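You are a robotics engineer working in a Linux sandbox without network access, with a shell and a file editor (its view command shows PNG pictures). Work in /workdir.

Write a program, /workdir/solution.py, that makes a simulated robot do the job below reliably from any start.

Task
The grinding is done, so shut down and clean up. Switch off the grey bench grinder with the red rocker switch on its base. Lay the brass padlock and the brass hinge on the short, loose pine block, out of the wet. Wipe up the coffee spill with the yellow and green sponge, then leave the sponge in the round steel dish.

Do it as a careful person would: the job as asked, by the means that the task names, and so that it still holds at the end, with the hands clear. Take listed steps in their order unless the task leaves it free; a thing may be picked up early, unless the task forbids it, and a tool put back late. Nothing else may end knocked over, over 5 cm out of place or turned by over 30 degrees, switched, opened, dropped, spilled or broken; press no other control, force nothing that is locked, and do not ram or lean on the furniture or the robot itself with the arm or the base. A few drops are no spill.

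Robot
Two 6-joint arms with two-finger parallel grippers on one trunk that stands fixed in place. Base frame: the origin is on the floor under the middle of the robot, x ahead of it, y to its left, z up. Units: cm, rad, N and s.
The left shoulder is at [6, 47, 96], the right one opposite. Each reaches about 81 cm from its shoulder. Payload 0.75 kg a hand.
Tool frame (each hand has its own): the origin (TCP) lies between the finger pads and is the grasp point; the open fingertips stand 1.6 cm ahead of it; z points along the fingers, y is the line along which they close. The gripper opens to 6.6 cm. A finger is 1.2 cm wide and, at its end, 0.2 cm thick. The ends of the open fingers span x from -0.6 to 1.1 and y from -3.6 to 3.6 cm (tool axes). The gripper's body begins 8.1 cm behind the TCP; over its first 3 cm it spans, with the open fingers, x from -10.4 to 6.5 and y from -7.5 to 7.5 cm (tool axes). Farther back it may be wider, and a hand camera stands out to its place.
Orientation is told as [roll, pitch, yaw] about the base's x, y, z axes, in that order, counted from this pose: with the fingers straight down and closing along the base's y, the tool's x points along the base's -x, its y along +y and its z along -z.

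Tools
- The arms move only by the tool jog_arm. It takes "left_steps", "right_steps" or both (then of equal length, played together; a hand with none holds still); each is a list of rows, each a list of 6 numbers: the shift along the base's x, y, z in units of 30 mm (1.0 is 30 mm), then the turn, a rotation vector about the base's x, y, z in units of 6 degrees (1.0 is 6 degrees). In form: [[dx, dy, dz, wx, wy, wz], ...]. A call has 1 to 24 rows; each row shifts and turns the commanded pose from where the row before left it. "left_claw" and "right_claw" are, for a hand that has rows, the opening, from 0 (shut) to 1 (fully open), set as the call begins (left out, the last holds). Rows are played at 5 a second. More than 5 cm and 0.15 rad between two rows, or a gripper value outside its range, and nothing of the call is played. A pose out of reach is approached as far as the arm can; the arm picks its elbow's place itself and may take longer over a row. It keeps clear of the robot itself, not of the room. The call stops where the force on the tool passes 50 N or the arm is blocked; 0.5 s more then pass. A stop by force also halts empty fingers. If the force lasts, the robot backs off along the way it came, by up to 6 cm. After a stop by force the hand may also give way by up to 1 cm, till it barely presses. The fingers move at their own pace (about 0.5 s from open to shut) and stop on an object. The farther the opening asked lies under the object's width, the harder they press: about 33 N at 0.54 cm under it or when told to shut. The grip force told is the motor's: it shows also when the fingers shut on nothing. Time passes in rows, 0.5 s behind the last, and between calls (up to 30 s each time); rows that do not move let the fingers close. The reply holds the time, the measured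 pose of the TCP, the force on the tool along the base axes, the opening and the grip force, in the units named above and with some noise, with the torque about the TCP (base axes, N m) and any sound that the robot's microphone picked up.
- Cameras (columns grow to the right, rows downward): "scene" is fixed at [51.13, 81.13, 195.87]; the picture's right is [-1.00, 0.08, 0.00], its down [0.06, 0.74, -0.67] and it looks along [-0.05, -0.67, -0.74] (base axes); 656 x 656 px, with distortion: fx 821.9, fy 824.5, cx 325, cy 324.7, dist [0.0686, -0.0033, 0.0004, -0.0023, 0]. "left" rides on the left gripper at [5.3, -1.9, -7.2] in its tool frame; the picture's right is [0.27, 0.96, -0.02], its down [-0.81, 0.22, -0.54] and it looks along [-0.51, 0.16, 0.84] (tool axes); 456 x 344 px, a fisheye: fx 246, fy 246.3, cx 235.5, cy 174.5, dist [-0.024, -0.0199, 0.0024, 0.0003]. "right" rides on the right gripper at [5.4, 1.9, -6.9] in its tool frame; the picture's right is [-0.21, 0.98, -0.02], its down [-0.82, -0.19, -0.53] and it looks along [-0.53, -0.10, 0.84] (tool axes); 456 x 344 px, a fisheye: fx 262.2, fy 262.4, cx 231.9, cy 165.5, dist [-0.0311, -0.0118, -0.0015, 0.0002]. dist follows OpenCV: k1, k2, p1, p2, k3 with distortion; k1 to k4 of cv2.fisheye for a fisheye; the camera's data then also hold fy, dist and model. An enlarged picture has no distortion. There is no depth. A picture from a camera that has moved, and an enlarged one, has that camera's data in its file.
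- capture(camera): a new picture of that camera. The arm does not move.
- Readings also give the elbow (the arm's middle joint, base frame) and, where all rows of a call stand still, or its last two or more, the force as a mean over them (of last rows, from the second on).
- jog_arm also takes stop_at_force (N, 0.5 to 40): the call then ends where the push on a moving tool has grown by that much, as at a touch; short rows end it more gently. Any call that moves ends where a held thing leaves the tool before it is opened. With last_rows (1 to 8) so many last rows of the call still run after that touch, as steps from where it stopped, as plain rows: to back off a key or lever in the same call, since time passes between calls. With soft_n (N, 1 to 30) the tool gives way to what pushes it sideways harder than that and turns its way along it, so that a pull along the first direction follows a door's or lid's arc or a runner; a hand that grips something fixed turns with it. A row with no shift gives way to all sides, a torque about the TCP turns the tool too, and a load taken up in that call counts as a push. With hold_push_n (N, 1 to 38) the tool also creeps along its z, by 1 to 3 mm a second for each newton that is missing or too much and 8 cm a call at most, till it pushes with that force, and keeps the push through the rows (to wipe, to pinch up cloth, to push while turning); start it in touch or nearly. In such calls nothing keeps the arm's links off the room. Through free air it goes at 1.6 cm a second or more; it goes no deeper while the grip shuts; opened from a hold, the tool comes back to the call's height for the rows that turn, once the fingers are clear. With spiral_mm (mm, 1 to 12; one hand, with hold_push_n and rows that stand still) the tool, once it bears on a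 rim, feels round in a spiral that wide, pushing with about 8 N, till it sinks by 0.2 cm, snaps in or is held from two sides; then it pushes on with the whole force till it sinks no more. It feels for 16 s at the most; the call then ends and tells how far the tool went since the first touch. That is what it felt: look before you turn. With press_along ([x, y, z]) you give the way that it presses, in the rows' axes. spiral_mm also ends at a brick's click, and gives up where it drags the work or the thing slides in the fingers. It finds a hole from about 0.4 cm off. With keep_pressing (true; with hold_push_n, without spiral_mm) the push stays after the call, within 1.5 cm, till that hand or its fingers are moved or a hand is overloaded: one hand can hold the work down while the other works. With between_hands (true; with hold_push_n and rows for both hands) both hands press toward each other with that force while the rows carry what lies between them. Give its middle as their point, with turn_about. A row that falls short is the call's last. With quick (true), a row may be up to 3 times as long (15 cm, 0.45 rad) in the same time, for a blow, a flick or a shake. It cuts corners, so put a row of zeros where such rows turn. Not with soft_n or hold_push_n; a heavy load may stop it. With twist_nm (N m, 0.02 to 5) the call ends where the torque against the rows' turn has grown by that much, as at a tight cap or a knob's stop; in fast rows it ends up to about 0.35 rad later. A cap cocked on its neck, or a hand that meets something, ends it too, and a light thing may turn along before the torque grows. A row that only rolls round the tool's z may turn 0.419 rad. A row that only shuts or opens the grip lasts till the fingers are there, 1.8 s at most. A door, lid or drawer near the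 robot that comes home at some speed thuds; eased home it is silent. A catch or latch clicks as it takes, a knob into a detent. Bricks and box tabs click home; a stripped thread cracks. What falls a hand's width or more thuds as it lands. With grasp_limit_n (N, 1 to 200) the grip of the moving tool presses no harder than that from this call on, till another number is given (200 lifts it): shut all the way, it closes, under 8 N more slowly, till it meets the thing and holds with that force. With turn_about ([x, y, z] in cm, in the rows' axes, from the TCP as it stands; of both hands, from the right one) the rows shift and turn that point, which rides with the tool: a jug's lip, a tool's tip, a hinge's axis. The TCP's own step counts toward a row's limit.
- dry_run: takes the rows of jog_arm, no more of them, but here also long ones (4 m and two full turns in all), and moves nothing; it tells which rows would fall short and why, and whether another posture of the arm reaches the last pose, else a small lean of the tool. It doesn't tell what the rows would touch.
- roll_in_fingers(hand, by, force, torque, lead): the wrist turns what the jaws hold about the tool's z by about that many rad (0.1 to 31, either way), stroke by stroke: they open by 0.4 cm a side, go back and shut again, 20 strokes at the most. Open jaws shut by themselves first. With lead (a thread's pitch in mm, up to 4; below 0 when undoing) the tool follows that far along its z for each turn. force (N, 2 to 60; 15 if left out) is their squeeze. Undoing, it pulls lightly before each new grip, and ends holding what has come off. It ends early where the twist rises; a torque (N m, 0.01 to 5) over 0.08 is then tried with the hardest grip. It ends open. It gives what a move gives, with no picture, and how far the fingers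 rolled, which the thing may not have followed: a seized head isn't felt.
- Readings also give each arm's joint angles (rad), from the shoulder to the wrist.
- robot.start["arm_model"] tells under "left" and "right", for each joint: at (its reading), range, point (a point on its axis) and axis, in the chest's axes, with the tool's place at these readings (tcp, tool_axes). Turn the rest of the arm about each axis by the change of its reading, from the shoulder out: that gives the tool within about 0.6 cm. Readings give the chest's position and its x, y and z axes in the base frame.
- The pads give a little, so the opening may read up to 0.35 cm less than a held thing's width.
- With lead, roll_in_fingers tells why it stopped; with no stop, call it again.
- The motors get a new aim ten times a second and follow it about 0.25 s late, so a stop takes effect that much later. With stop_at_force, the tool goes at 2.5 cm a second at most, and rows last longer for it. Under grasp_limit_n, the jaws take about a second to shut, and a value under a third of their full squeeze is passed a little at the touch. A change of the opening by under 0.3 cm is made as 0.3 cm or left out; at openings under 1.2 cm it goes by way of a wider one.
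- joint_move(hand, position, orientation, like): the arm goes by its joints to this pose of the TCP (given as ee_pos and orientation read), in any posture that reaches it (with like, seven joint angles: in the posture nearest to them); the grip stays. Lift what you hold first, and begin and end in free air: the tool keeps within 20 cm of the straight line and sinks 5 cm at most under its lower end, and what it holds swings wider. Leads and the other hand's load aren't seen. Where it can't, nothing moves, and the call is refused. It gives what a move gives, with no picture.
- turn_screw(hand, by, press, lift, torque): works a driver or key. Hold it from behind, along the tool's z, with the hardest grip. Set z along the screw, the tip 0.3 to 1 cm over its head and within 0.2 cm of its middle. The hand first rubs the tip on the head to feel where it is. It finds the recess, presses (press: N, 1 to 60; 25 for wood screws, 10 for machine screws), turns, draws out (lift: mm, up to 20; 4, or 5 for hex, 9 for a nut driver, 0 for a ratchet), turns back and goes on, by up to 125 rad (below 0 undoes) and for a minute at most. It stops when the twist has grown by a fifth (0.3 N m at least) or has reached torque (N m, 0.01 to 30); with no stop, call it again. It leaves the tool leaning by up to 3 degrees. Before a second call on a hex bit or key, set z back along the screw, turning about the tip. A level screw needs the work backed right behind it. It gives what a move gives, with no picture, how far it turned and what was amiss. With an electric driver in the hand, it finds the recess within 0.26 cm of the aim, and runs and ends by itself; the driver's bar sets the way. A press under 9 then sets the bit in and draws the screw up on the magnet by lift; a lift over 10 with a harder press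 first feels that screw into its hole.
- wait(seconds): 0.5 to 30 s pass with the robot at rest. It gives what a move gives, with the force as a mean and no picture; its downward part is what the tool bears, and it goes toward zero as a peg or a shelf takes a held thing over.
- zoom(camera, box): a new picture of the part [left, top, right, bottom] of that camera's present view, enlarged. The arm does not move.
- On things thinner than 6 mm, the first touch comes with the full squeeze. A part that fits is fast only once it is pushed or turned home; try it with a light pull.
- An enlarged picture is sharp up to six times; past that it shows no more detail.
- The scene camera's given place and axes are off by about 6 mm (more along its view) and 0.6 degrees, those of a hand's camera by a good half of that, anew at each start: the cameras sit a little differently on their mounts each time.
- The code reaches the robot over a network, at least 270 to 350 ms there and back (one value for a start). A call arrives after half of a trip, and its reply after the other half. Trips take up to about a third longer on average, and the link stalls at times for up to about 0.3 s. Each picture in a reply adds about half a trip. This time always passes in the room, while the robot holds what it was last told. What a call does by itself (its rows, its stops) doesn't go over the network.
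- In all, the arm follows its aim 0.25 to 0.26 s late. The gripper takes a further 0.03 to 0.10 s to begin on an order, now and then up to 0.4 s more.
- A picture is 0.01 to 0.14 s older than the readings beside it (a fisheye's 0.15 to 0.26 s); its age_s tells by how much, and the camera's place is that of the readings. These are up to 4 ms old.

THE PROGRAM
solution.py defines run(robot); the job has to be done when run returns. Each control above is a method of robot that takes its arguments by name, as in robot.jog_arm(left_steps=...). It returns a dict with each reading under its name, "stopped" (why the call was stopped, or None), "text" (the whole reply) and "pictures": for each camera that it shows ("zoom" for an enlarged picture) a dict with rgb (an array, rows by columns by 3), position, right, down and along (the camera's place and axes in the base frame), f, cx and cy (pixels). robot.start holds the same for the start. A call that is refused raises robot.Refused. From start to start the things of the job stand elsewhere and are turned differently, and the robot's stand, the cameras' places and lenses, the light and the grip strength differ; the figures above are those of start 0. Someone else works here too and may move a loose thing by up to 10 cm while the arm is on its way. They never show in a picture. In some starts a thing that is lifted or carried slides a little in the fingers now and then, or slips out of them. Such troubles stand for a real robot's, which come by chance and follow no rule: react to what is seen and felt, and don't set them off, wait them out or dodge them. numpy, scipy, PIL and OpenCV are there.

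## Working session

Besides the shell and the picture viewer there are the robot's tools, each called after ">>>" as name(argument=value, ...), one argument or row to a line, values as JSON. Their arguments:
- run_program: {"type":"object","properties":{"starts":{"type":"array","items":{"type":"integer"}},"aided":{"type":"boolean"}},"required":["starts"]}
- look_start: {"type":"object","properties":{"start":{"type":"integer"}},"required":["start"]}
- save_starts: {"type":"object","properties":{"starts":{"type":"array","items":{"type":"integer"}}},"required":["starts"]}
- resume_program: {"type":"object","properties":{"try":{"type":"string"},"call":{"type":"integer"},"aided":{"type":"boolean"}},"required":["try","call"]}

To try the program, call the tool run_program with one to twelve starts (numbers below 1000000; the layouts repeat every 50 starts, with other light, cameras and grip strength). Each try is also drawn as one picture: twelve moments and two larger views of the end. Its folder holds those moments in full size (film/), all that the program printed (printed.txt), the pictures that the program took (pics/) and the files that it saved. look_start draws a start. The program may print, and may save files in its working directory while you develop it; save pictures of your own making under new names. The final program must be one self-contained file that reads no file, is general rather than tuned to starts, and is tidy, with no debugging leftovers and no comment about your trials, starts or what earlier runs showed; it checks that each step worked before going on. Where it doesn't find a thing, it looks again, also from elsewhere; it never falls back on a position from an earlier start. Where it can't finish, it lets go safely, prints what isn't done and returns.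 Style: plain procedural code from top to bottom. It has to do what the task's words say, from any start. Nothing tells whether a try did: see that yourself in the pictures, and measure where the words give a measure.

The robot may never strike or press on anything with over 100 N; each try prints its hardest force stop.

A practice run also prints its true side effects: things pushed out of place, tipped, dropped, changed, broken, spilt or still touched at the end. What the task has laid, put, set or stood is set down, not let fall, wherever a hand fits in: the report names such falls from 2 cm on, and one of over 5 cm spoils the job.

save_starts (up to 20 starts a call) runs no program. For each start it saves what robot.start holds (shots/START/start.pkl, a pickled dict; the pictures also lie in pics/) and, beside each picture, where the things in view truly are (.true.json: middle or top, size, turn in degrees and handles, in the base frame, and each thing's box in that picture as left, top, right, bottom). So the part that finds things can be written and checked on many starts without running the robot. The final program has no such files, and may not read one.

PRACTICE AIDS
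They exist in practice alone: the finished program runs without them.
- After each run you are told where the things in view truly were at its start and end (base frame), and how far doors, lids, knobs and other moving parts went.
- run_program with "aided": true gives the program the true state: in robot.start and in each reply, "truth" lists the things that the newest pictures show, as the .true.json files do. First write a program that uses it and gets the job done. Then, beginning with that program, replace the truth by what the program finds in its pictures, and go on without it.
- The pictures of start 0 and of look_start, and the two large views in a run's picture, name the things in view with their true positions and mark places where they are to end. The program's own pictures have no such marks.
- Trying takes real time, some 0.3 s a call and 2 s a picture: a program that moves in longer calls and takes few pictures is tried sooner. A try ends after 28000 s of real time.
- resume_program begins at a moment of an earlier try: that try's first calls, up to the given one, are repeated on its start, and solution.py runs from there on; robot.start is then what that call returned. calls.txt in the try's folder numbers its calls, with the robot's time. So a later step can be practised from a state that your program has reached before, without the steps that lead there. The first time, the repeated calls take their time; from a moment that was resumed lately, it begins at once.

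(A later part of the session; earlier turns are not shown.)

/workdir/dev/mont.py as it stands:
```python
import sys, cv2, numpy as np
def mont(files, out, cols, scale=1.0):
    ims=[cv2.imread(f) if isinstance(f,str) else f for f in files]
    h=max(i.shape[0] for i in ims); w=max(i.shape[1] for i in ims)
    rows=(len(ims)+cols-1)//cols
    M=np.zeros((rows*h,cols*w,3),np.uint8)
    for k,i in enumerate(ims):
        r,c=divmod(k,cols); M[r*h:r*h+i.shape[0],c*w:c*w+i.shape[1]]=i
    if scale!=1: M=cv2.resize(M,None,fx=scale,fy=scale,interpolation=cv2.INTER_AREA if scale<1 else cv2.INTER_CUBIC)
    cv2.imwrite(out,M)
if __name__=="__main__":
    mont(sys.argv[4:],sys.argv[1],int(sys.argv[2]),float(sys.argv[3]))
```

View /workdir/dev/m1.png

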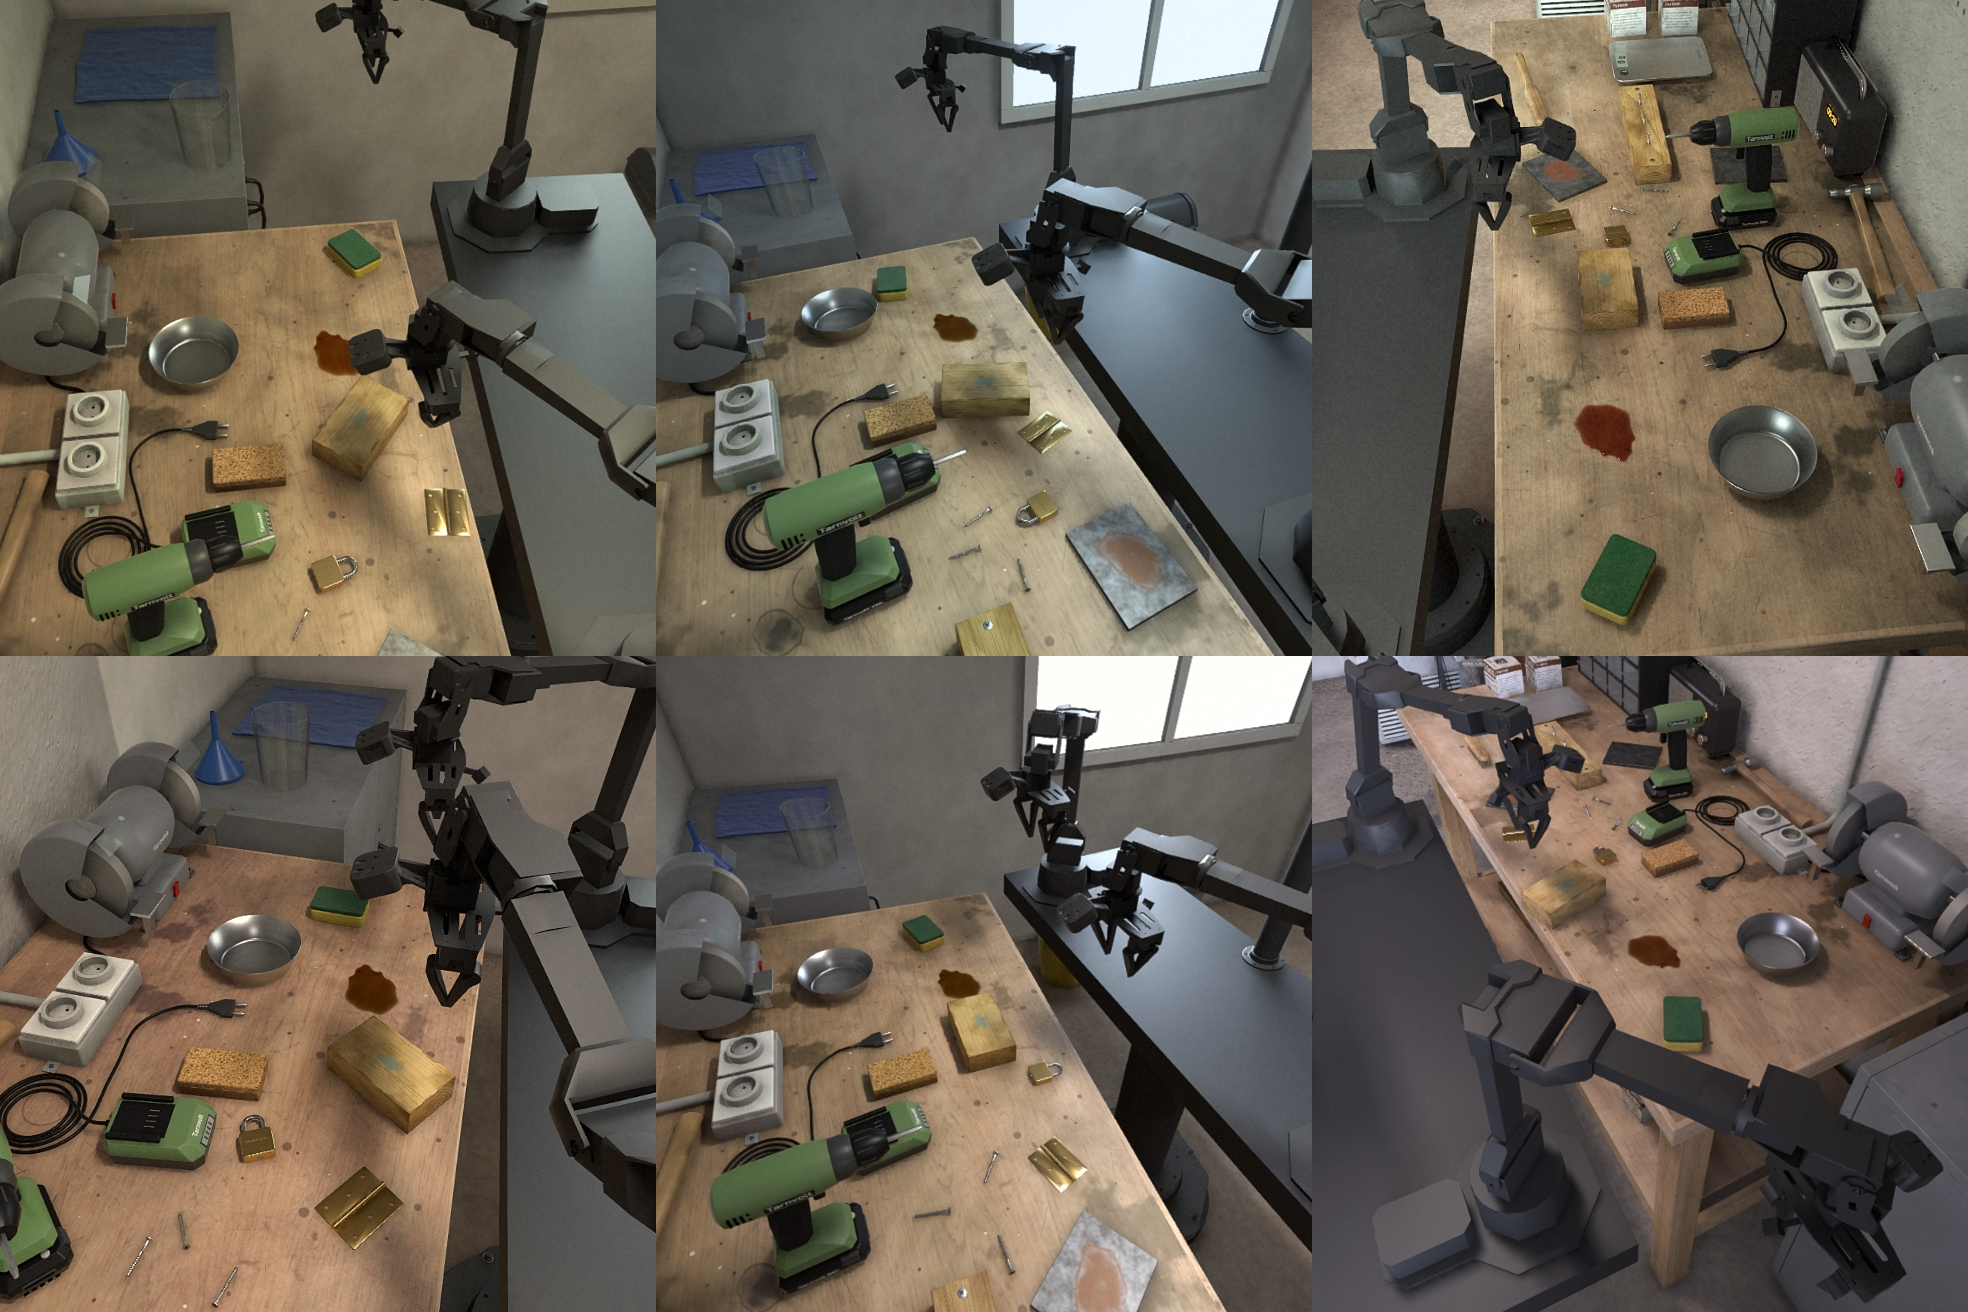

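View /workdir/dev/m2.png

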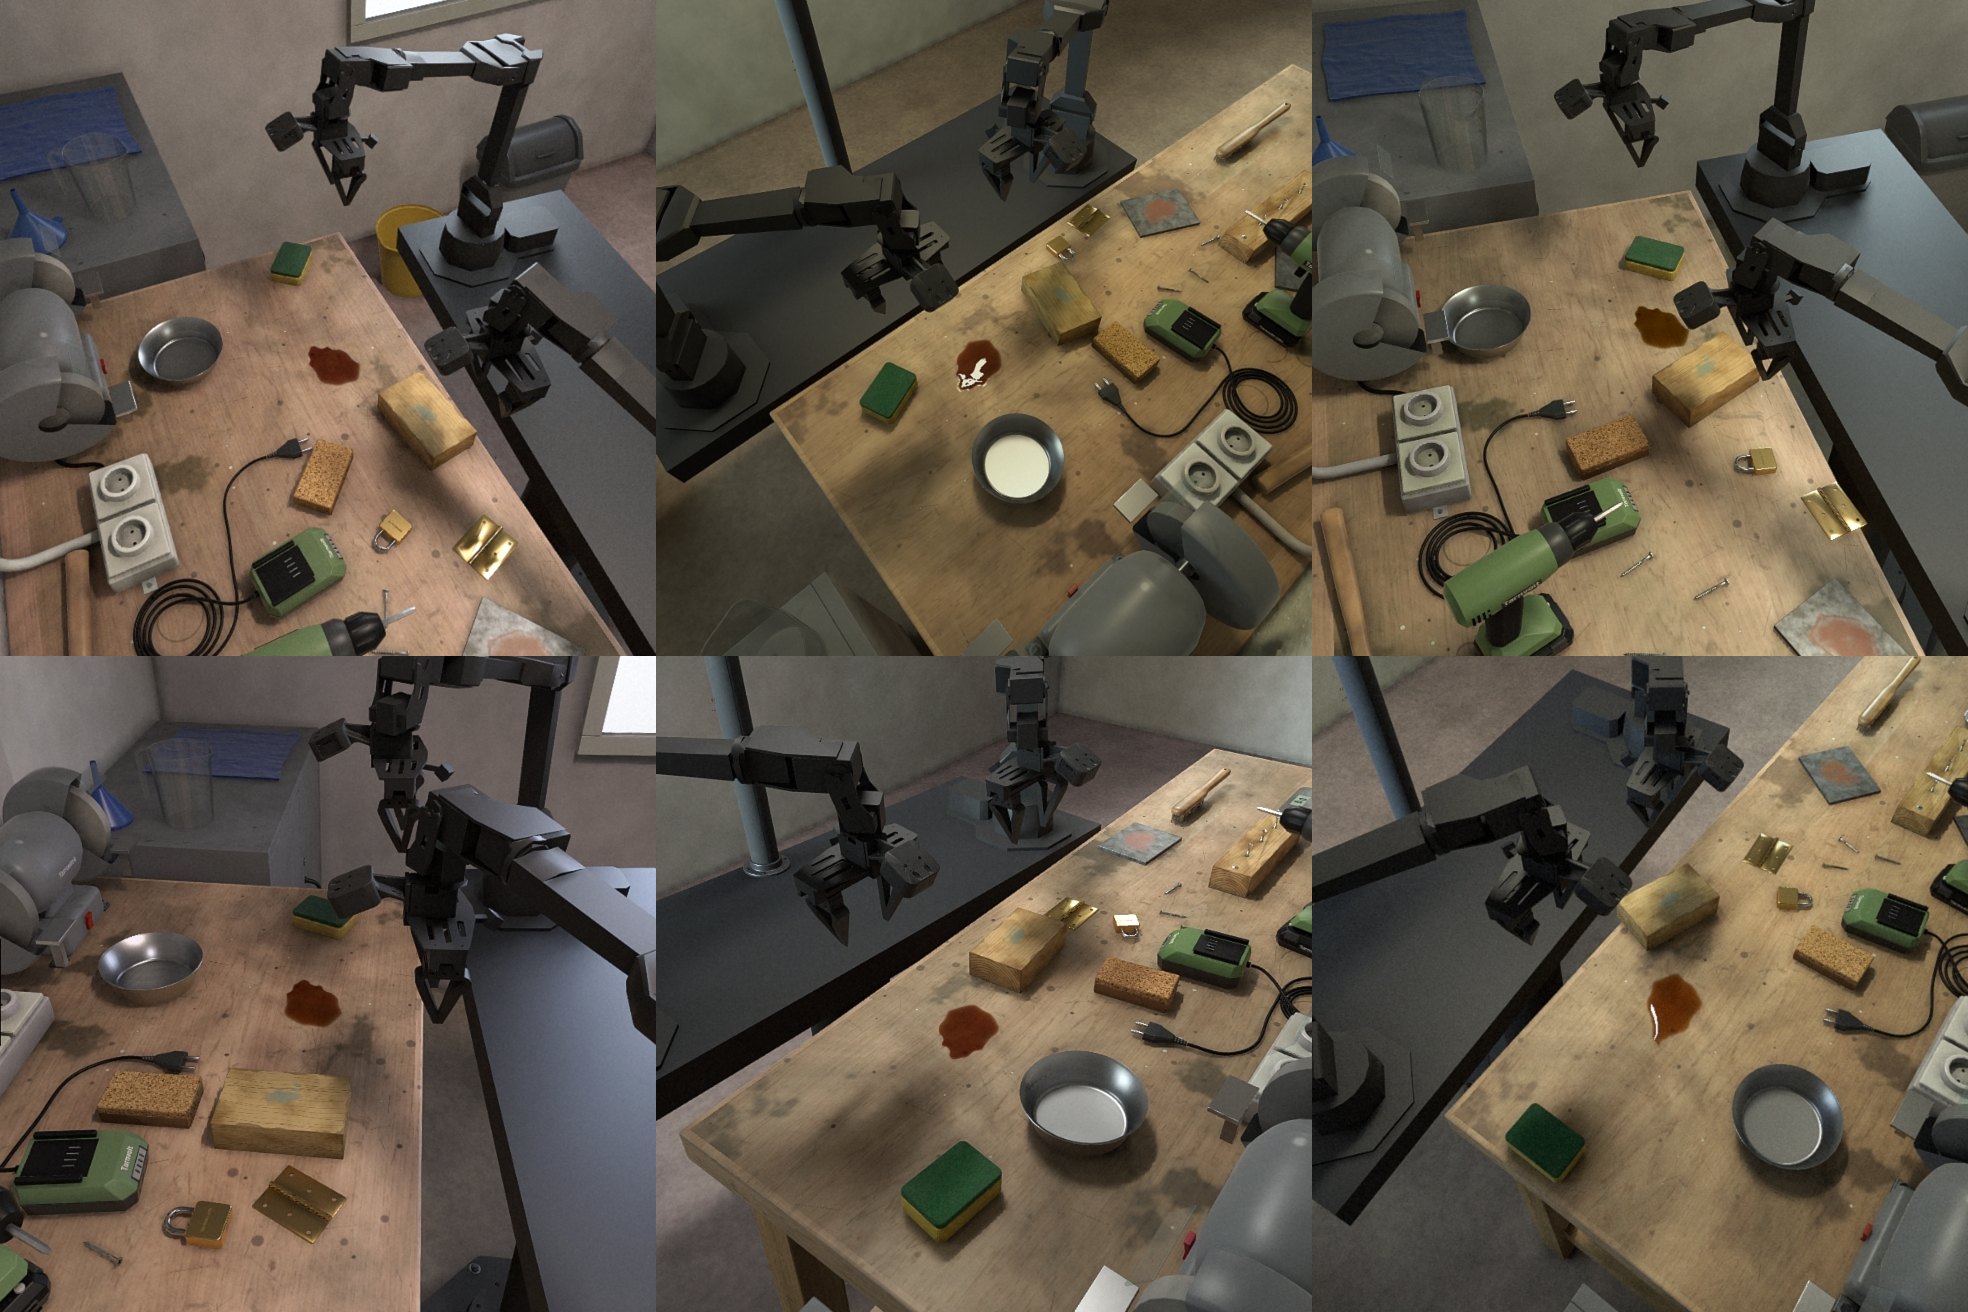

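```bash
cd /workdir; cat > dev/common.py <<'E'
import json,pickle,glob,numpy as np
def truth(s):
    T={}
    for c in ('scene','left','right'):
        for t in json.load(open(f'/workdir/shots/{s}/pics/000_{c}.true.json'))['things']:
            T.setdefault(t['name'],t)
    return T
def start(s): return pickle.load(open(f'/workdir/shots/{s}/start.pkl','rb'))
E
cd dev; python3 - <<'E'
from common import *
names={}
for s in range(40):
    T=truth(s); S=start(s)
    for n in T: names.setdefault(n,[]).append(T[n])
    g=lambda n,k='centre': T.get(n,{}).get(k)
    print(s,'sw',g('bench grinder switch'),g('bench grinder switch','axis')[0] if g('bench grinder switch') else None,g('bench grinder switch','now'),'pad',g('padlock')[:2],'hin',g('hinge')[:2],'blk',g('pine block')[:2],'sp',g('sponge')[:2],'dish',g('steel parts dish')[:2],'z',g('pine block','foot_top_z')[0],'L',np.round(S['left_ee_pos']),'R',np.round(S['right_ee_pos']), S['arm_model']['left']['point'][1],S['chest position'][2])
for n,l in names.items():
    c=np.array([t['centre'] for t in l]); 
    print(n,len(l),c.min(0),c.max(0), (np.min([t['size'] for t in l],0),np.max([t['size'] for t in l],0)) if 'size' in l[0] else '', set(t.get('tilt') for t in l))
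E
```

```text
0 sw [81.6, -23.5, 88.7] 0.04 7.0 pad [46.0, 29.2] hin [30.1, 20.7] blk [40.2, 6.2] sp [37.5, -34.4] dish [66.9, -10.1] z 85.9 L [ 32.  14. 104.] R [ 30. -74. 103.] [6.0, 47.0, 0.0] 95.98
1 sw [81.0, -31.3, 87.9] 0.03 7.0 pad [42.7, 27.3] hin [34.9, 15.0] blk [42.3, 3.1] sp [51.4, -36.2] dish [63.6, -26.9] z 85.1 L [ 34.  10. 105.] R [ 27. -77. 106.] [6.0, 47.0, 0.0] 96.0
2 sw [81.8, -27.3, 88.8] 0.07 7.0 pad [45.3, 25.8] hin [33.8, 30.8] blk [43.2, 12.1] sp [43.6, -39.8] dish [64.0, -22.7] z 86.1 L [ 28.   8. 109.] R [ 30. -75. 107.] [6.0, 47.0, 0.0] 95.99
3 sw [76.7, -33.1, 88.5] -0.05 7.0 pad [49.2, 13.5] hin [36.1, 19.1] blk [33.9, 1.0] sp [47.4, -35.2] dish [58.5, -19.5] z 85.7 L [ 29.   5. 110.] R [ 32. -27. 110.] [6.0, 47.0, 0.0] 95.99
4 sw [84.5, -35.6, 88.8] -0.1 7.0 pad [41.8, 12.1] hin [47.1, 27.8] blk [49.3, -0.7] sp [49.5, -35.8] dish [70.7, -27.2] z 86.0 L [ 28.   8. 105.] R [ 28. -22. 114.] [6.0, 47.0, 0.0] 96.01
5 sw [83.2, -26.0, 88.1] 0.04 7.0 pad [47.5, 17.9] hin [34.0, 35.4] blk [34.3, 7.4] sp [39.9, -31.9] dish [64.2, -23.9] z 85.3 L [ 28.   7. 105.] R [ 30. -75. 104.] [6.0, 47.0, 0.0] 95.99
6 sw [84.5, -34.8, 89.1] 0.1 7.0 pad [46.7, 9.6] hin [34.4, 14.1] blk [34.1, -6.8] sp [45.3, -51.5] dish [70.8, -33.7] z 86.3 L [ 29.   2. 106.] R [ 38. -41. 113.] [6.0, 47.0, 0.0] 95.98
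7 sw [75.4, -22.4, 88.7] -0.01 7.0 pad [28.3, 23.4] hin [26.8, 34.6] blk [38.1, 12.6] sp [32.1, -24.0] dish [56.2, -15.3] z 85.9 L [ 26.  12. 111.] R [ 31. -17. 110.] [6.0, 47.0, 0.0] 96.0
8 sw [77.8, -30.5, 88.0] -0.01 7.0 pad [34.4, 14.7] hin [27.7, 25.1] blk [36.4, -1.2] sp [36.0, -30.7] dish [67.8, -22.1] z 85.2 L [ 34.   9. 105.] R [ 39. -34. 109.] [6.0, 47.0, 0.0] 96.0
9 sw [79.6, -29.7, 89.6] -0.09 7.0 pad [52.9, 25.3] hin [41.7, 21.2] blk [44.9, 11.4] sp [41.3, -33.4] dish [66.6, -16.8] z 86.8 L [ 28.   8. 105.] R [ 31. -18. 111.] [6.0, 47.0, 0.0] 96.02
10 sw [83.2, -23.6, 89.0] 0.08 7.0 pad [47.0, 23.8] hin [38.1, 22.3] blk [38.5, 5.6] sp [61.1, -33.6] dish [64.9, -15.1] z 86.2 L [ 33.  14. 104.] R [ 36. -21. 104.] [6.0, 47.0, 0.0] 96.0
11 sw [78.8, -27.6, 89.6] -0.09 7.0 pad [49.9, 19.5] hin [39.8, 27.4] blk [32.2, 5.5] sp [37.8, -38.8] dish [64.5, -19.1] z 86.8 L [ 28.   9. 106.] R [ 28. -21. 112.] [6.0, 47.0, 0.0] 96.01
12 sw [80.3, -29.8, 89.6] -0.1 7.0 pad [50.3, 17.4] hin [44.7, 34.6] blk [37.4, 10.4] sp [34.8, -20.5] dish [67.1, -20.8] z 86.9 L [ 27.  10. 106.] R [ 31. -74. 109.] [6.0, 47.0, 0.0] 96.0
13 sw [84.2, -27.1, 87.8] 0.11 7.0 pad [43.4, 14.9] hin [33.3, 18.7] blk [31.0, 2.9] sp [42.9, -34.4] dish [65.8, -23.5] z 85.0 L [ 29.   4. 104.] R [ 28. -21. 115.] [6.0, 47.0, 0.0] 96.01
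14 sw [78.7, -31.6, 89.2] -0.06 7.0 pad [50.6, 23.6] hin [34.3, 30.4] blk [37.2, 16.7] sp [54.4, -34.2] dish [63.6, -13.8] z 86.4 L [ 27.  11. 108.] R [ 36. -21. 105.] [6.0, 47.0, 0.0] 95.97
15 sw [80.2, -28.1, 89.7] -0.11 7.0 pad [49.8, 25.1] hin [41.4, 39.8] blk [39.0, 9.1] sp [57.1, -28.7] dish [64.4, -11.8] z 86.9 L [ 28.   9. 110.] R [ 31. -18. 110.] [6.0, 47.0, 0.0] 96.0
16 sw [84.5, -29.7, 88.5] 0.09 7.0 pad [36.7, 16.5] hin [40.6, 25.5] blk [35.1, 3.0] sp [55.0, -45.1] dish [69.3, -22.8] z 85.7 L [ 29.   4. 105.] R [ 36. -21. 105.] [6.0, 47.0, 0.0] 95.98
17 sw [80.1, -19.8, 89.5] 0.04 7.0 pad [33.2, 34.9] hin [27.3, 20.6] blk [42.9, 8.3] sp [35.1, -19.7] dish [62.9, -11.7] z 86.8 L [ 28.   8. 109.] R [ 32. -72. 109.] [6.0, 47.0, 0.0] 95.99
18 sw [80.9, -20.3, 89.5] 0.0 7.0 pad [35.7, 23.9] hin [31.2, 41.5] blk [38.5, 9.0] sp [35.4, -18.4] dish [63.8, -15.4] z 86.7 L [ 27.  11. 106.] R [ 31. -17. 106.] [6.0, 47.0, 0.0] 95.99
19 sw [81.6, -25.6, 87.9] 0.03 7.0 pad [37.7, 19.9] hin [38.3, 30.4] blk [32.2, 9.4] sp [36.7, -29.4] dish [71.2, -17.1] z 85.1 L [ 27.  11. 109.] R [ 29. -20. 111.] [6.0, 47.0, 0.0] 96.03
20 sw [83.1, -23.6, 87.9] 0.06 7.0 pad [46.0, 26.0] hin [31.4, 30.2] blk [34.8, 7.3] sp [38.9, -19.4] dish [66.3, -13.8] z 85.1 L [ 33.  14. 103.] R [ 36. -21. 103.] [6.0, 47.0, 0.0] 95.99
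21 sw [81.3, -31.4, 88.4] 0.04 7.0 pad [41.9, 20.6] hin [33.4, 12.0] blk [40.7, 0.2] sp [56.2, -31.8] dish [64.0, -15.2] z 85.6 L [ 34.   8. 104.] R [ 32. -27. 113.] [6.0, 47.0, 0.0] 96.02
22 sw [76.8, -25.2, 89.7] 0.03 7.0 pad [36.9, 34.4] hin [38.5, 24.4] blk [32.0, 5.0] sp [38.8, -37.5] dish [57.3, -20.7] z 86.9 L [ 27.  10. 106.] R [ 30. -19. 112.] [6.0, 47.0, 0.0] 95.99
23 sw [79.6, -33.0, 89.5] -0.11 7.0 pad [49.6, 18.2] hin [37.2, 29.0] blk [42.3, 4.6] sp [48.2, -34.2] dish [67.5, -26.7] z 86.7 L [ 27.   9. 109.] R [ 29. -20. 111.] [6.0, 47.0, 0.0] 96.01
24 sw [81.4, -28.1, 88.4] 0.06 7.0 pad [40.7, 24.5] hin [25.9, 25.3] blk [35.9, 1.0] sp [51.7, -24.1] dish [70.7, -24.0] z 85.6 L [ 28.   7. 105.] R [ 34. -24. 107.] [6.0, 47.0, 0.0] 96.0
25 sw [86.8, -33.3, 89.5] 0.1 7.0 pad [44.7, 21.6] hin [36.3, 7.0] blk [47.0, -7.1] sp [52.7, -41.4] dish [69.9, -28.5] z 86.7 L [ 29.   3. 106.] R [ 38. -34. 110.] [6.0, 47.0, 0.0] 95.99
26 sw [85.8, 32.0, 88.4] 0.1 7.0 pad [46.7, 81.8] hin [32.0, 87.4] blk [36.7, 66.7] sp [64.8, 22.3] dish [73.1, 40.7] z 85.6 L [ 31.  42. 116.] R [ 29.   0. 105.] [6.0, 47.0, 0.0] 96.0
27 sw [82.7, -28.3, 87.8] -0.11 7.0 pad [51.8, 18.0] hin [42.9, 32.0] blk [44.8, 8.0] sp [34.0, -32.0] dish [69.1, -14.9] z 85.0 L [ 28.   7. 108.] R [ 29. -20. 111.] [6.0, 47.0, 0.0] 96.01
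28 sw [81.8, 25.9, 89.7] 0.09 7.0 pad [45.3, 75.7] hin [28.4, 65.7] blk [32.2, 56.5] sp [43.2, 11.0] dish [58.4, 33.1] z 86.9 L [ 28.  31. 118.] R [ 40. -47. 104.] [6.0, 47.0, 0.0] 96.0
29 sw [84.5, -24.6, 88.6] 0.04 7.0 pad [46.8, 19.7] hin [34.3, 30.3] blk [39.0, 7.1] sp [44.3, -32.6] dish [66.2, -24.0] z 85.8 L [ 28.   8. 105.] R [ 30. -75. 104.] [6.0, 47.0, 0.0] 95.99
30 sw [78.7, -24.8, 89.1] -0.03 7.0 pad [47.4, 24.1] hin [30.4, 32.3] blk [33.8, 13.8] sp [50.9, -23.3] dish [65.8, -16.9] z 86.3 L [ 33.  14. 106.] R [ 32. -73. 105.] [6.0, 47.0, 0.0] 96.0
31 sw [81.3, -26.6, 88.4] 0.07 7.0 pad [29.9, 29.4] hin [40.5, 18.7] blk [43.2, 1.9] sp [35.0, -30.8] dish [68.6, -16.8] z 85.6 L [ 33.  12. 104.] R [ 37. -20. 104.] [6.0, 47.0, 0.0] 96.01
32 sw [83.5, -20.7, 88.9] 0.09 7.0 pad [48.0, 24.3] hin [31.5, 29.8] blk [40.4, 12.7] sp [41.8, -22.4] dish [61.0, -7.3] z 86.1 L [ 31.  17. 107.] R [ 32. -72. 103.] [6.0, 47.0, 0.0] 95.99
33 sw [76.7, -23.4, 89.4] -0.04 7.0 pad [45.7, 26.3] hin [36.3, 29.1] blk [37.5, 13.1] sp [47.3, -34.5] dish [56.5, -18.8] z 86.6 L [ 28.   8. 106.] R [ 31. -73. 108.] [6.0, 47.0, 0.0] 95.98
34 sw [80.9, -27.4, 89.8] -0.03 7.0 pad [33.9, 24.0] hin [31.5, 34.5] blk [37.7, 3.7] sp [46.7, -31.7] dish [65.2, -25.1] z 87.0 L [ 28.   9. 107.] R [ 35. -23. 107.] [6.0, 47.0, 0.0] 96.0
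35 sw [85.1, -35.5, 88.6] 0.08 7.0 pad [39.1, 6.5] hin [38.3, 17.3] blk [44.5, -6.3] sp [46.7, -41.0] dish [71.1, -32.7] z 85.8 L [ 29.   3. 105.] R [ 30. -29. 118.] [6.0, 47.0, 0.0] 96.01
36 sw [81.7, -33.1, 88.6] -0.05 7.0 pad [46.8, 14.1] hin [36.5, 18.9] blk [34.8, -2.2] sp [45.8, -39.4] dish [68.4, -20.6] z 85.8 L [ 35.   7. 104.] R [ 42. -35. 106.] [6.0, 47.0, 0.0] 95.99
37 sw [76.7, -30.9, 88.5] -0.1 7.0 pad [42.5, 34.8] hin [29.6, 29.8] blk [41.2, 3.3] sp [32.3, -31.4] dish [61.5, -15.2] z 85.7 L [ 28.   6. 108.] R [ 29. -20. 111.] [6.0, 47.0, 0.0] 95.99
38 sw [76.8, -36.9, 87.9] -0.09 7.0 pad [44.5, 26.8] hin [33.9, 11.2] blk [39.5, -3.7] sp [44.1, -40.1] dish [64.5, -26.2] z 85.1 L [ 28.   5. 105.] R [ 20. -70. 113.] [6.0, 47.0, 0.0] 96.0
39 sw [83.1, 22.4, 88.5] 0.12 7.0 pad [46.9, 64.9] hin [43.4, 55.6] blk [31.6, 49.8] sp [43.4, 13.6] dish [62.0, 36.5] z 85.7 L [ 36.  41. 114.] R [ 40. -47. 104.] [6.0, 47.0, 0.0] 96.0
bench grinder switch 40 [ 75.4 -36.9  87.8] [86.8 32.  89.8]  {None}
padlock 40 [28.3  6.5 85.8] [52.9 81.8 87.8] (array([3.7, 5.8, 1.4]), array([4.3, 6.7, 1.6])) {0}
pine block 40 [31.  -7.1 87.2] [49.3 66.7 89.2] (array([15. ,  9. ,  4.4]), array([15. ,  9. ,  4.4])) {0}
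hinge 40 [25.9  7.  85.4] [47.1 87.4 87.3] (array([3.2, 7. , 0.6]), array([3.7, 8.2, 0.8])) {0}
sponge 40 [ 32.1 -51.5  86.6] [64.8 22.3 88.6]  {None}
steel parts dish 40 [ 56.2 -33.7  87.2] [73.1 40.7 89.2] (array([15. , 14.6,  4.4]), array([15. , 14.6,  4.4])) {0}
sanding block 38 [53.4 -2.3 86.5] [65.5 54.9 88.5] (array([11. ,  6.2,  3. ]), array([11. ,  6.2,  3. ])) {0}
thick screw 34 [45.  19.5 85.4] [61.8 40.  87.3] (array([4.6, 0.9, 0.8]), array([5.4, 1.1, 0.9])) {2, 3}
bench battery charger 35 [57.2 11.  87.5] [67.1 68.  89.5] (array([ 8.6, 13.1,  5. ]), array([ 8.6, 13.1,  5. ])) {0}
driver chuck 23 [ 57.   25.9 104. ] [ 67.   42.8 106. ]  {None}
steel plate 21 [31.2 30.7 85.5] [46.1 52.5 87.4] (array([14. , 11. ,  0.8]), array([14. , 11. ,  0.8])) {0}
measuring jug 10 [ 63.3 -72.3  96.5] [ 74.9 -20.6  98.2] (array([17.3, 12. , 14.5]), array([17.3, 12. , 14.5])) {0}
bench charger plug 37 [53.4 -9.  85.7] [66.6 46.5 87.7] (array([3.5, 1.4, 7.5]), array([3.5, 1.4, 7.5])) {90}
driver trigger 9 [63.8 26.4 99.7] [ 73.8  41.1 100.9]  {None}
cordless driver 4 [67.6 28.6 98.1] [69.6 36.5 99.3] (array([ 6.4, 14.2, 17.9]), array([ 6.4, 14.2, 17.9])) {180}
```

```bash
cd /workdir; python3 dev/mont.py dev/m1.png 3 1 shots/{26,28,39,14,15,24}/pics/000_scene.png
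python3 dev/mont.py dev/m2.png 4 1 shots/{0,1,2,3,4,5,26,28}/pics/000_left.png shots/{3,4,7,26}/pics/000_right.png
cd dev; python3 - <<'E'
from common import *
for s in range(40):
    S=start(s); p=S['pictures']
    print(s,np.round(p['scene']['position']),np.round(p['scene']['along'],2),p['scene']['f'],p['scene']['rgb'].shape,'|',p['left']['f'],p['left']['model'],p['left']['rgb'].shape,p['right']['f'],p['right']['model'],S['left_finger_gap'])
E
```

```text
0 [ 51.  81. 196.] [-0.05 -0.67 -0.74] 821.9 (656, 656, 3) | 246.0 fisheye (344, 456, 3) 262.2 fisheye 6.6
1 [ 62.  68. 156.] [-0.25 -0.73 -0.63] 544.7 (656, 656, 3) | 248.0 fisheye (344, 456, 3) 258.0 fisheye 6.59
2 [ 44. -89. 186.] [ 0.03  0.67 -0.74] 845.7 (656, 656, 3) | 261.7 fisheye (344, 456, 3) 263.0 fisheye 6.6
3 [ 30.  62. 159.] [ 0.14 -0.72 -0.68] 689.2 (656, 656, 3) | 247.1 fisheye (344, 456, 3) 262.1 fisheye 6.6
4 [ 74.  65. 160.] [-0.31 -0.68 -0.66] 521.5 (656, 656, 3) | 254.0 fisheye (344, 456, 3) 268.1 fisheye 6.6
5 [  1. -91. 173.] [ 0.29  0.62 -0.73] 652.9 (656, 656, 3) | 258.5 fisheye (344, 456, 3) 252.8 fisheye 6.6
6 [ 65.  45. 180.] [-0.19 -0.6  -0.78] 628.6 (656, 656, 3) | 249.7 fisheye (344, 456, 3) 259.8 fisheye 6.59
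7 [ 76. -39. 175.] [-0.41  0.34 -0.85] 547.4 (656, 656, 3) | 266.5 fisheye (344, 456, 3) 253.3 fisheye 6.59
8 [ 73.  82. 196.] [-0.2  -0.66 -0.72] 885.3 (656, 656, 3) | 254.1 fisheye (344, 456, 3) 262.1 fisheye 6.6
9 [ 38.  68. 150.] [ 0.01 -0.8  -0.6 ] 694.9 (656, 656, 3) | 255.4 fisheye (344, 456, 3) 257.7 fisheye 6.61
10 [ 95. -67. 152.] [-0.52  0.6  -0.62] 709.0 (656, 656, 3) | 246.3 fisheye (344, 456, 3) 242.9 fisheye 6.6
11 [ 63. -58. 179.] [-0.28  0.47 -0.84] 670.6 (656, 656, 3) | 245.7 fisheye (344, 456, 3) 242.6 fisheye 6.59
12 [  37. -100.  171.] [ 0.07  0.82 -0.57] 718.8 (656, 656, 3) | 263.9 fisheye (344, 456, 3) 253.9 fisheye 6.61
13 [ 74. -75. 158.] [-0.31  0.68 -0.66] 627.8 (656, 656, 3) | 260.0 fisheye (344, 456, 3) 255.1 fisheye 6.6
14 [ 83. -50. 175.] [-0.4   0.4  -0.82] 573.1 (656, 656, 3) | 256.8 fisheye (344, 456, 3) 256.3 fisheye 6.6
15 [ 82.  72. 158.] [-0.42 -0.66 -0.62] 519.6 (656, 656, 3) | 264.1 fisheye (344, 456, 3) 262.2 fisheye 6.6
16 [ 90. -56. 174.] [-0.48  0.38 -0.79] 591.6 (656, 656, 3) | 260.4 fisheye (344, 456, 3) 261.9 fisheye 6.6
17 [ 52. -82. 189.] [-0.09  0.7  -0.71] 755.7 (656, 656, 3) | 276.8 fisheye (344, 456, 3) 249.6 fisheye 6.59
18 [ 79.  72. 168.] [-0.34 -0.65 -0.68] 618.4 (656, 656, 3) | 250.9 fisheye (344, 456, 3) 256.3 fisheye 6.6
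19 [ 67.  62. 167.] [-0.28 -0.64 -0.72] 509.9 (656, 656, 3) | 273.1 fisheye (344, 456, 3) 253.9 fisheye 6.59
20 [ 76.  79. 149.] [-0.38 -0.77 -0.52] 519.8 (656, 656, 3) | 263.5 fisheye (344, 456, 3) 251.0 fisheye 6.6
21 [ 88. -61. 160.] [-0.47  0.5  -0.73] 615.9 (656, 656, 3) | 271.2 fisheye (344, 456, 3) 241.2 fisheye 6.61
22 [ 72.  53. 176.] [-0.37 -0.53 -0.76] 508.7 (656, 656, 3) | 262.8 fisheye (344, 456, 3) 265.4 fisheye 6.6
23 [ 78.  89. 188.] [-0.3  -0.68 -0.67] 724.9 (656, 656, 3) | 262.5 fisheye (344, 456, 3) 254.1 fisheye 6.59
24 [ 84. -42. 178.] [-0.4   0.35 -0.85] 520.5 (656, 656, 3) | 239.9 fisheye (344, 456, 3) 247.9 fisheye 6.59
25 [ 52.  48. 176.] [-0.1  -0.58 -0.81] 565.8 (656, 656, 3) | 262.5 fisheye (344, 456, 3) 266.3 fisheye 6.61
26 [ 58. -34. 154.] [-0.09  0.81 -0.58] 628.7 (656, 656, 3) | 261.1 fisheye (344, 456, 3) 248.5 fisheye 6.6
27 [ 85. -53. 172.] [-0.46  0.39 -0.8 ] 566.1 (656, 656, 3) | 273.9 fisheye (344, 456, 3) 242.8 fisheye 6.6
28 [ 58. 133. 187.] [-0.12 -0.73 -0.67] 817.7 (656, 656, 3) | 252.0 fisheye (344, 456, 3) 248.8 fisheye 6.6
29 [ 52.  72. 163.] [-0.07 -0.73 -0.68] 702.4 (656, 656, 3) | 254.9 fisheye (344, 456, 3) 262.3 fisheye 6.59
30 [ 68. -96. 173.] [-0.25  0.68 -0.69] 710.2 (656, 656, 3) | 260.9 fisheye (344, 456, 3) 255.7 fisheye 6.6
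31 [ 82. -70. 154.] [-0.45  0.62 -0.64] 643.2 (656, 656, 3) | 246.6 fisheye (344, 456, 3) 261.4 fisheye 6.6
32 [ 77. -72. 190.] [-0.3   0.57 -0.77] 836.8 (656, 656, 3) | 253.1 fisheye (344, 456, 3) 249.9 fisheye 6.59
33 [ 81.  87. 184.] [-0.34 -0.68 -0.65] 767.4 (656, 656, 3) | 258.8 fisheye (344, 456, 3) 258.0 fisheye 6.59
34 [ 87. -42. 179.] [-0.45  0.29 -0.84] 576.9 (656, 656, 3) | 244.8 fisheye (344, 456, 3) 261.1 fisheye 6.6
35 [ 67. -87. 153.] [-0.17  0.77 -0.61] 609.2 (656, 656, 3) | 251.3 fisheye (344, 456, 3) 253.0 fisheye 6.61
36 [ 84.  44. 170.] [-0.41 -0.57 -0.72] 579.5 (656, 656, 3) | 261.3 fisheye (344, 456, 3) 247.3 fisheye 6.59
37 [ 50. -64. 171.] [-0.03  0.64 -0.77] 667.0 (656, 656, 3) | 260.9 fisheye (344, 456, 3) 241.6 fisheye 6.59
38 [  38. -103.  163.] [ 0.05  0.78 -0.62] 725.1 (656, 656, 3) | 252.1 fisheye (344, 456, 3) 233.6 fisheye 6.6
39 [ 68.  77. 183.] [-0.19 -0.48 -0.86] 661.3 (656, 656, 3) | 239.6 fisheye (344, 456, 3) 261.1 fisheye 6.59
```

View /workdir/dev/m1.png

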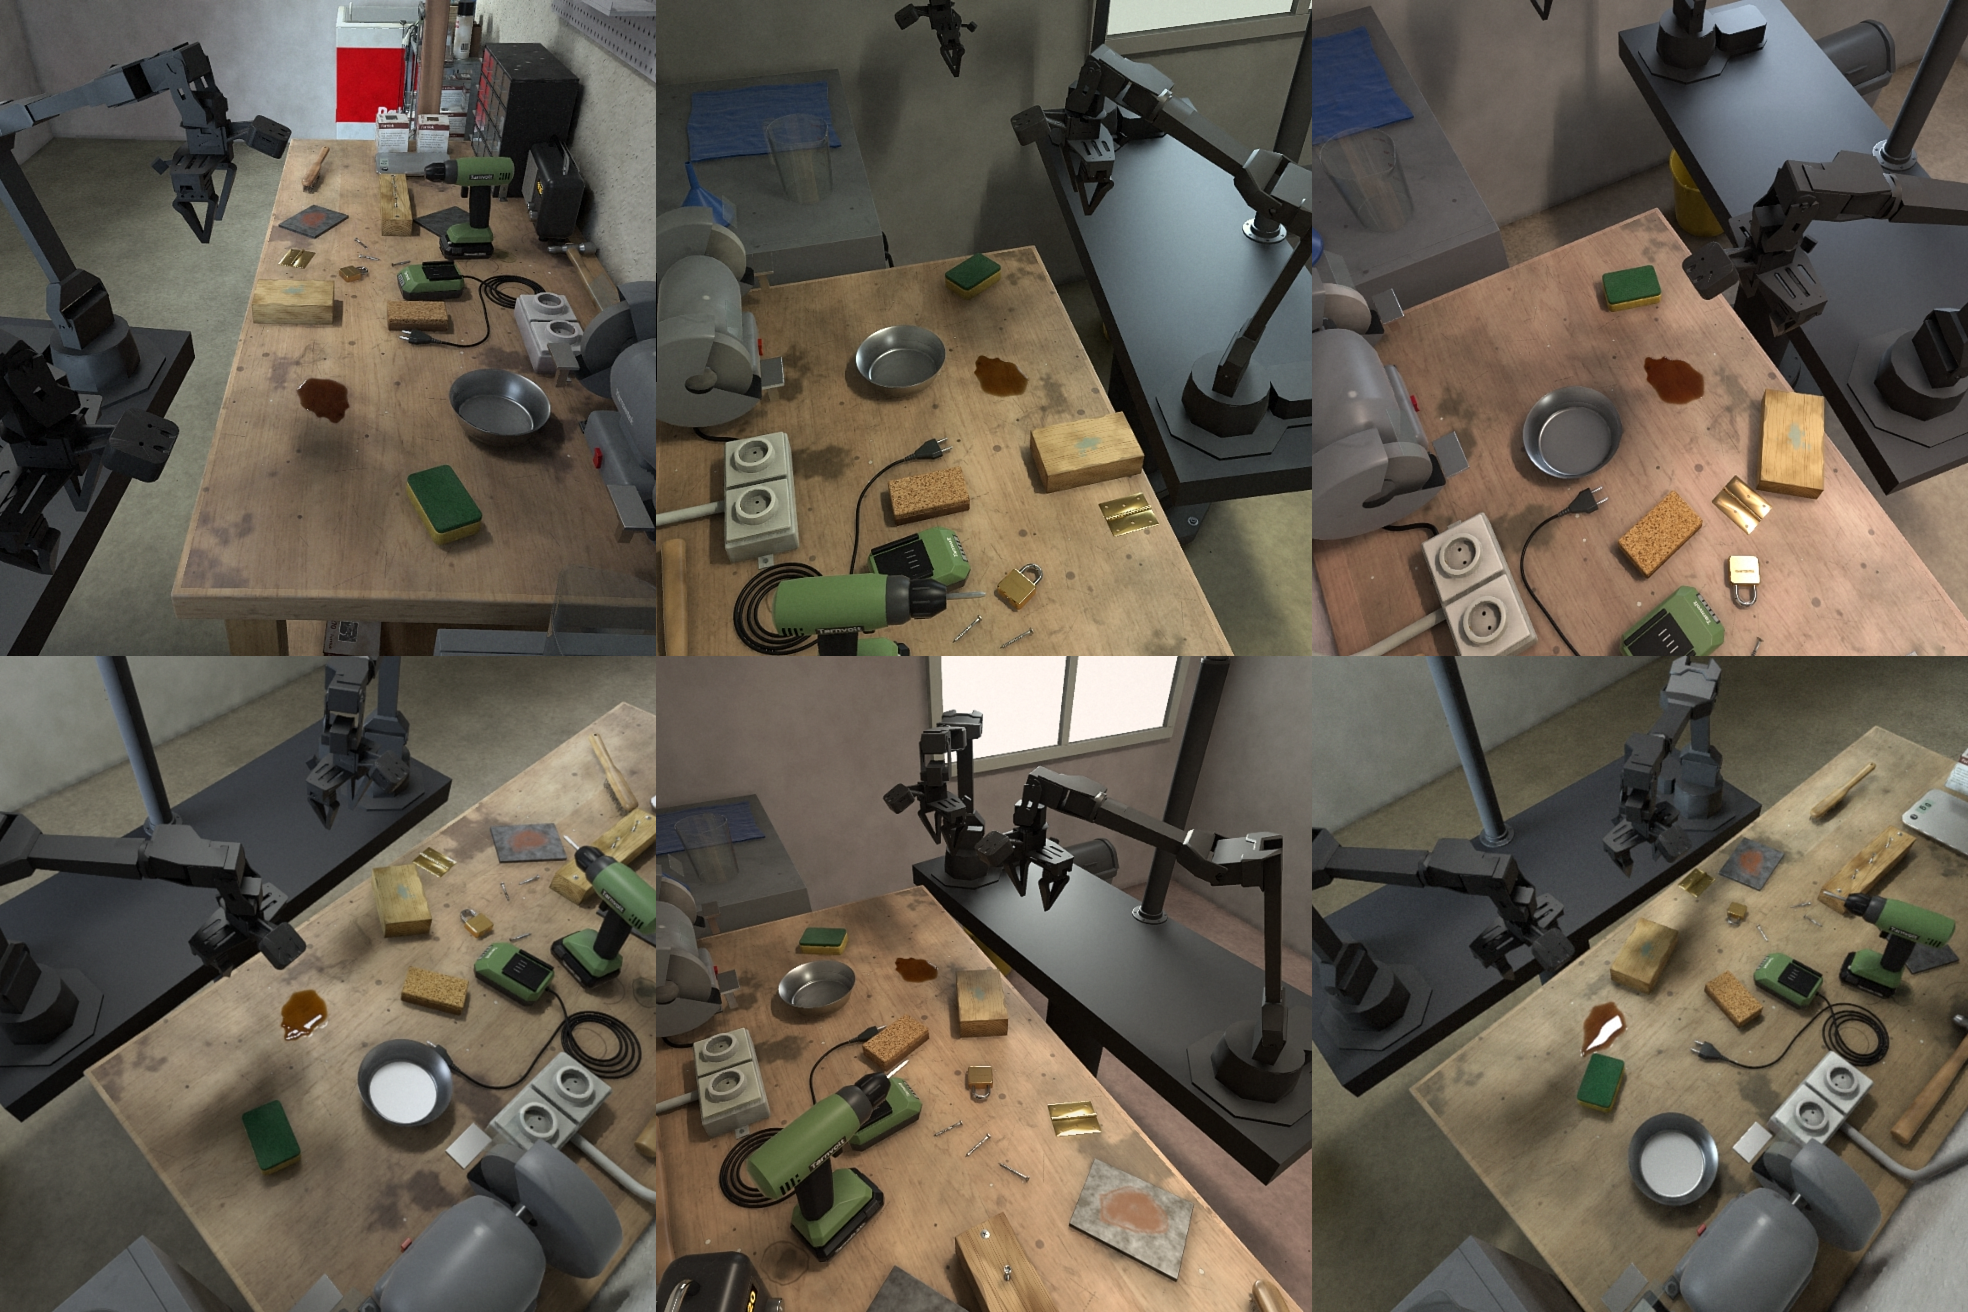

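View /workdir/dev/m2.png

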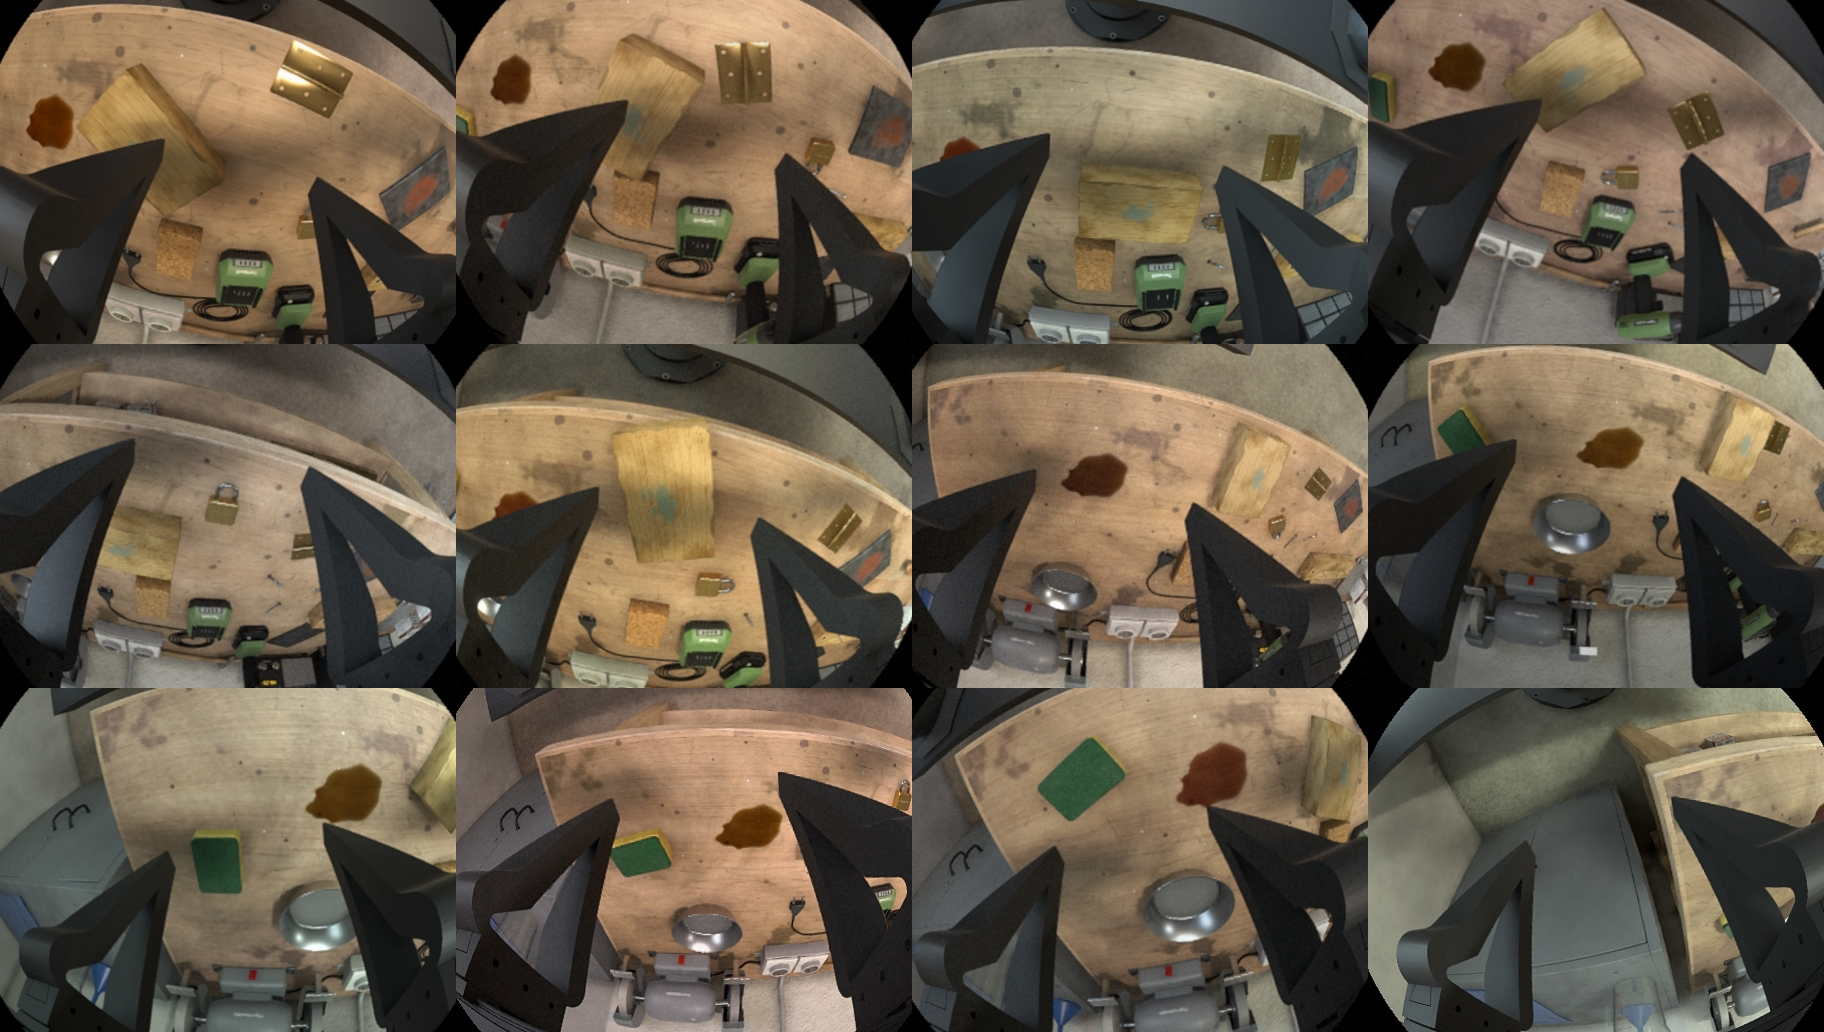

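```bash
cd /workdir; cat > solution.py <<'E'
import numpy as np, cv2, pickle
from scipy.spatial.transform import Rotation as Rot
def proj(p,P):
    d=np.asarray(P,float)-p['position']; z=d@p['along']
    return np.array([p['cx']+p['f']*(d@p['right'])/z,p['cy']+p['f']*(d@p['down'])/z])
def run(robot):
    s=robot.start; T={t['name']:t for t in s['truth']} if isinstance(s['truth'],list) else s['truth']
    print(s['truth'])
    sc=s['pictures']['scene']
    for n,r in (('bench grinder switch',110),('bench grinder switch',30),('hinge',55),('padlock',55)):
        u=proj(sc,T[n]['centre']); u=np.clip(u,r,656-r)
        z=robot.zoom(camera='scene',box=[int(u[0]-r),int(u[1]-r),int(u[0]+r),int(u[1]+r)])
        print({k:(v if k!='pictures' else {c:{a:(b if a!='rgb' else b.shape) for a,b in p.items()} for c,p in v.items()}) for k,v in z.items() if k!='truth'})
    u=proj(sc,np.array(s['left_ee_pos'])+[0,0,8]); r=110
    robot.zoom(camera='scene',box=[int(u[0]-r),int(u[1]-r),int(u[0]+r),int(u[1]+r)])
    r=robot.jog_arm(right_steps=[[1,0,0,0,0,0]]*4,right_claw=0)
    print(r['text']); print([k for k in r]); print(list(r['pictures']))
    for i in range(3):
        r=robot.jog_arm(right_steps=[[0,0,0,0,0,0]]*1); print(r['time_s'],r['right_ee_pos'],r['right_orientation'],r['right_contact_force'],r['right_finger_gap'])
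    for i in range(4):
        r=robot.jog_arm(right_steps=[[0,0,0.1,0,0,0]]*1); print(r['time_s'],r['right_ee_pos'],r['right_orientation'],r['right_contact_force'])
    r=robot.dry_run(right_steps=[[5,0,0,0,0,0]]*4); print(r)
    z=robot.zoom(camera='right',box=[100,50,356,306])
    print({c:{a:(b if a!='rgb' else b.shape) for a,b in p.items()} for c,p in z['pictures'].items()})
    z=robot.zoom(camera='right',box=[0,0,456,344])
    print({c:{a:(b if a!='rgb' else b.shape) for a,b in p.items()} for c,p in z['pictures'].items()})
    z=robot.capture(camera='right'); print(z['text'])
    z=robot.wait(seconds=0.5); print(z['text'])
E
```

```text
(no output)
```

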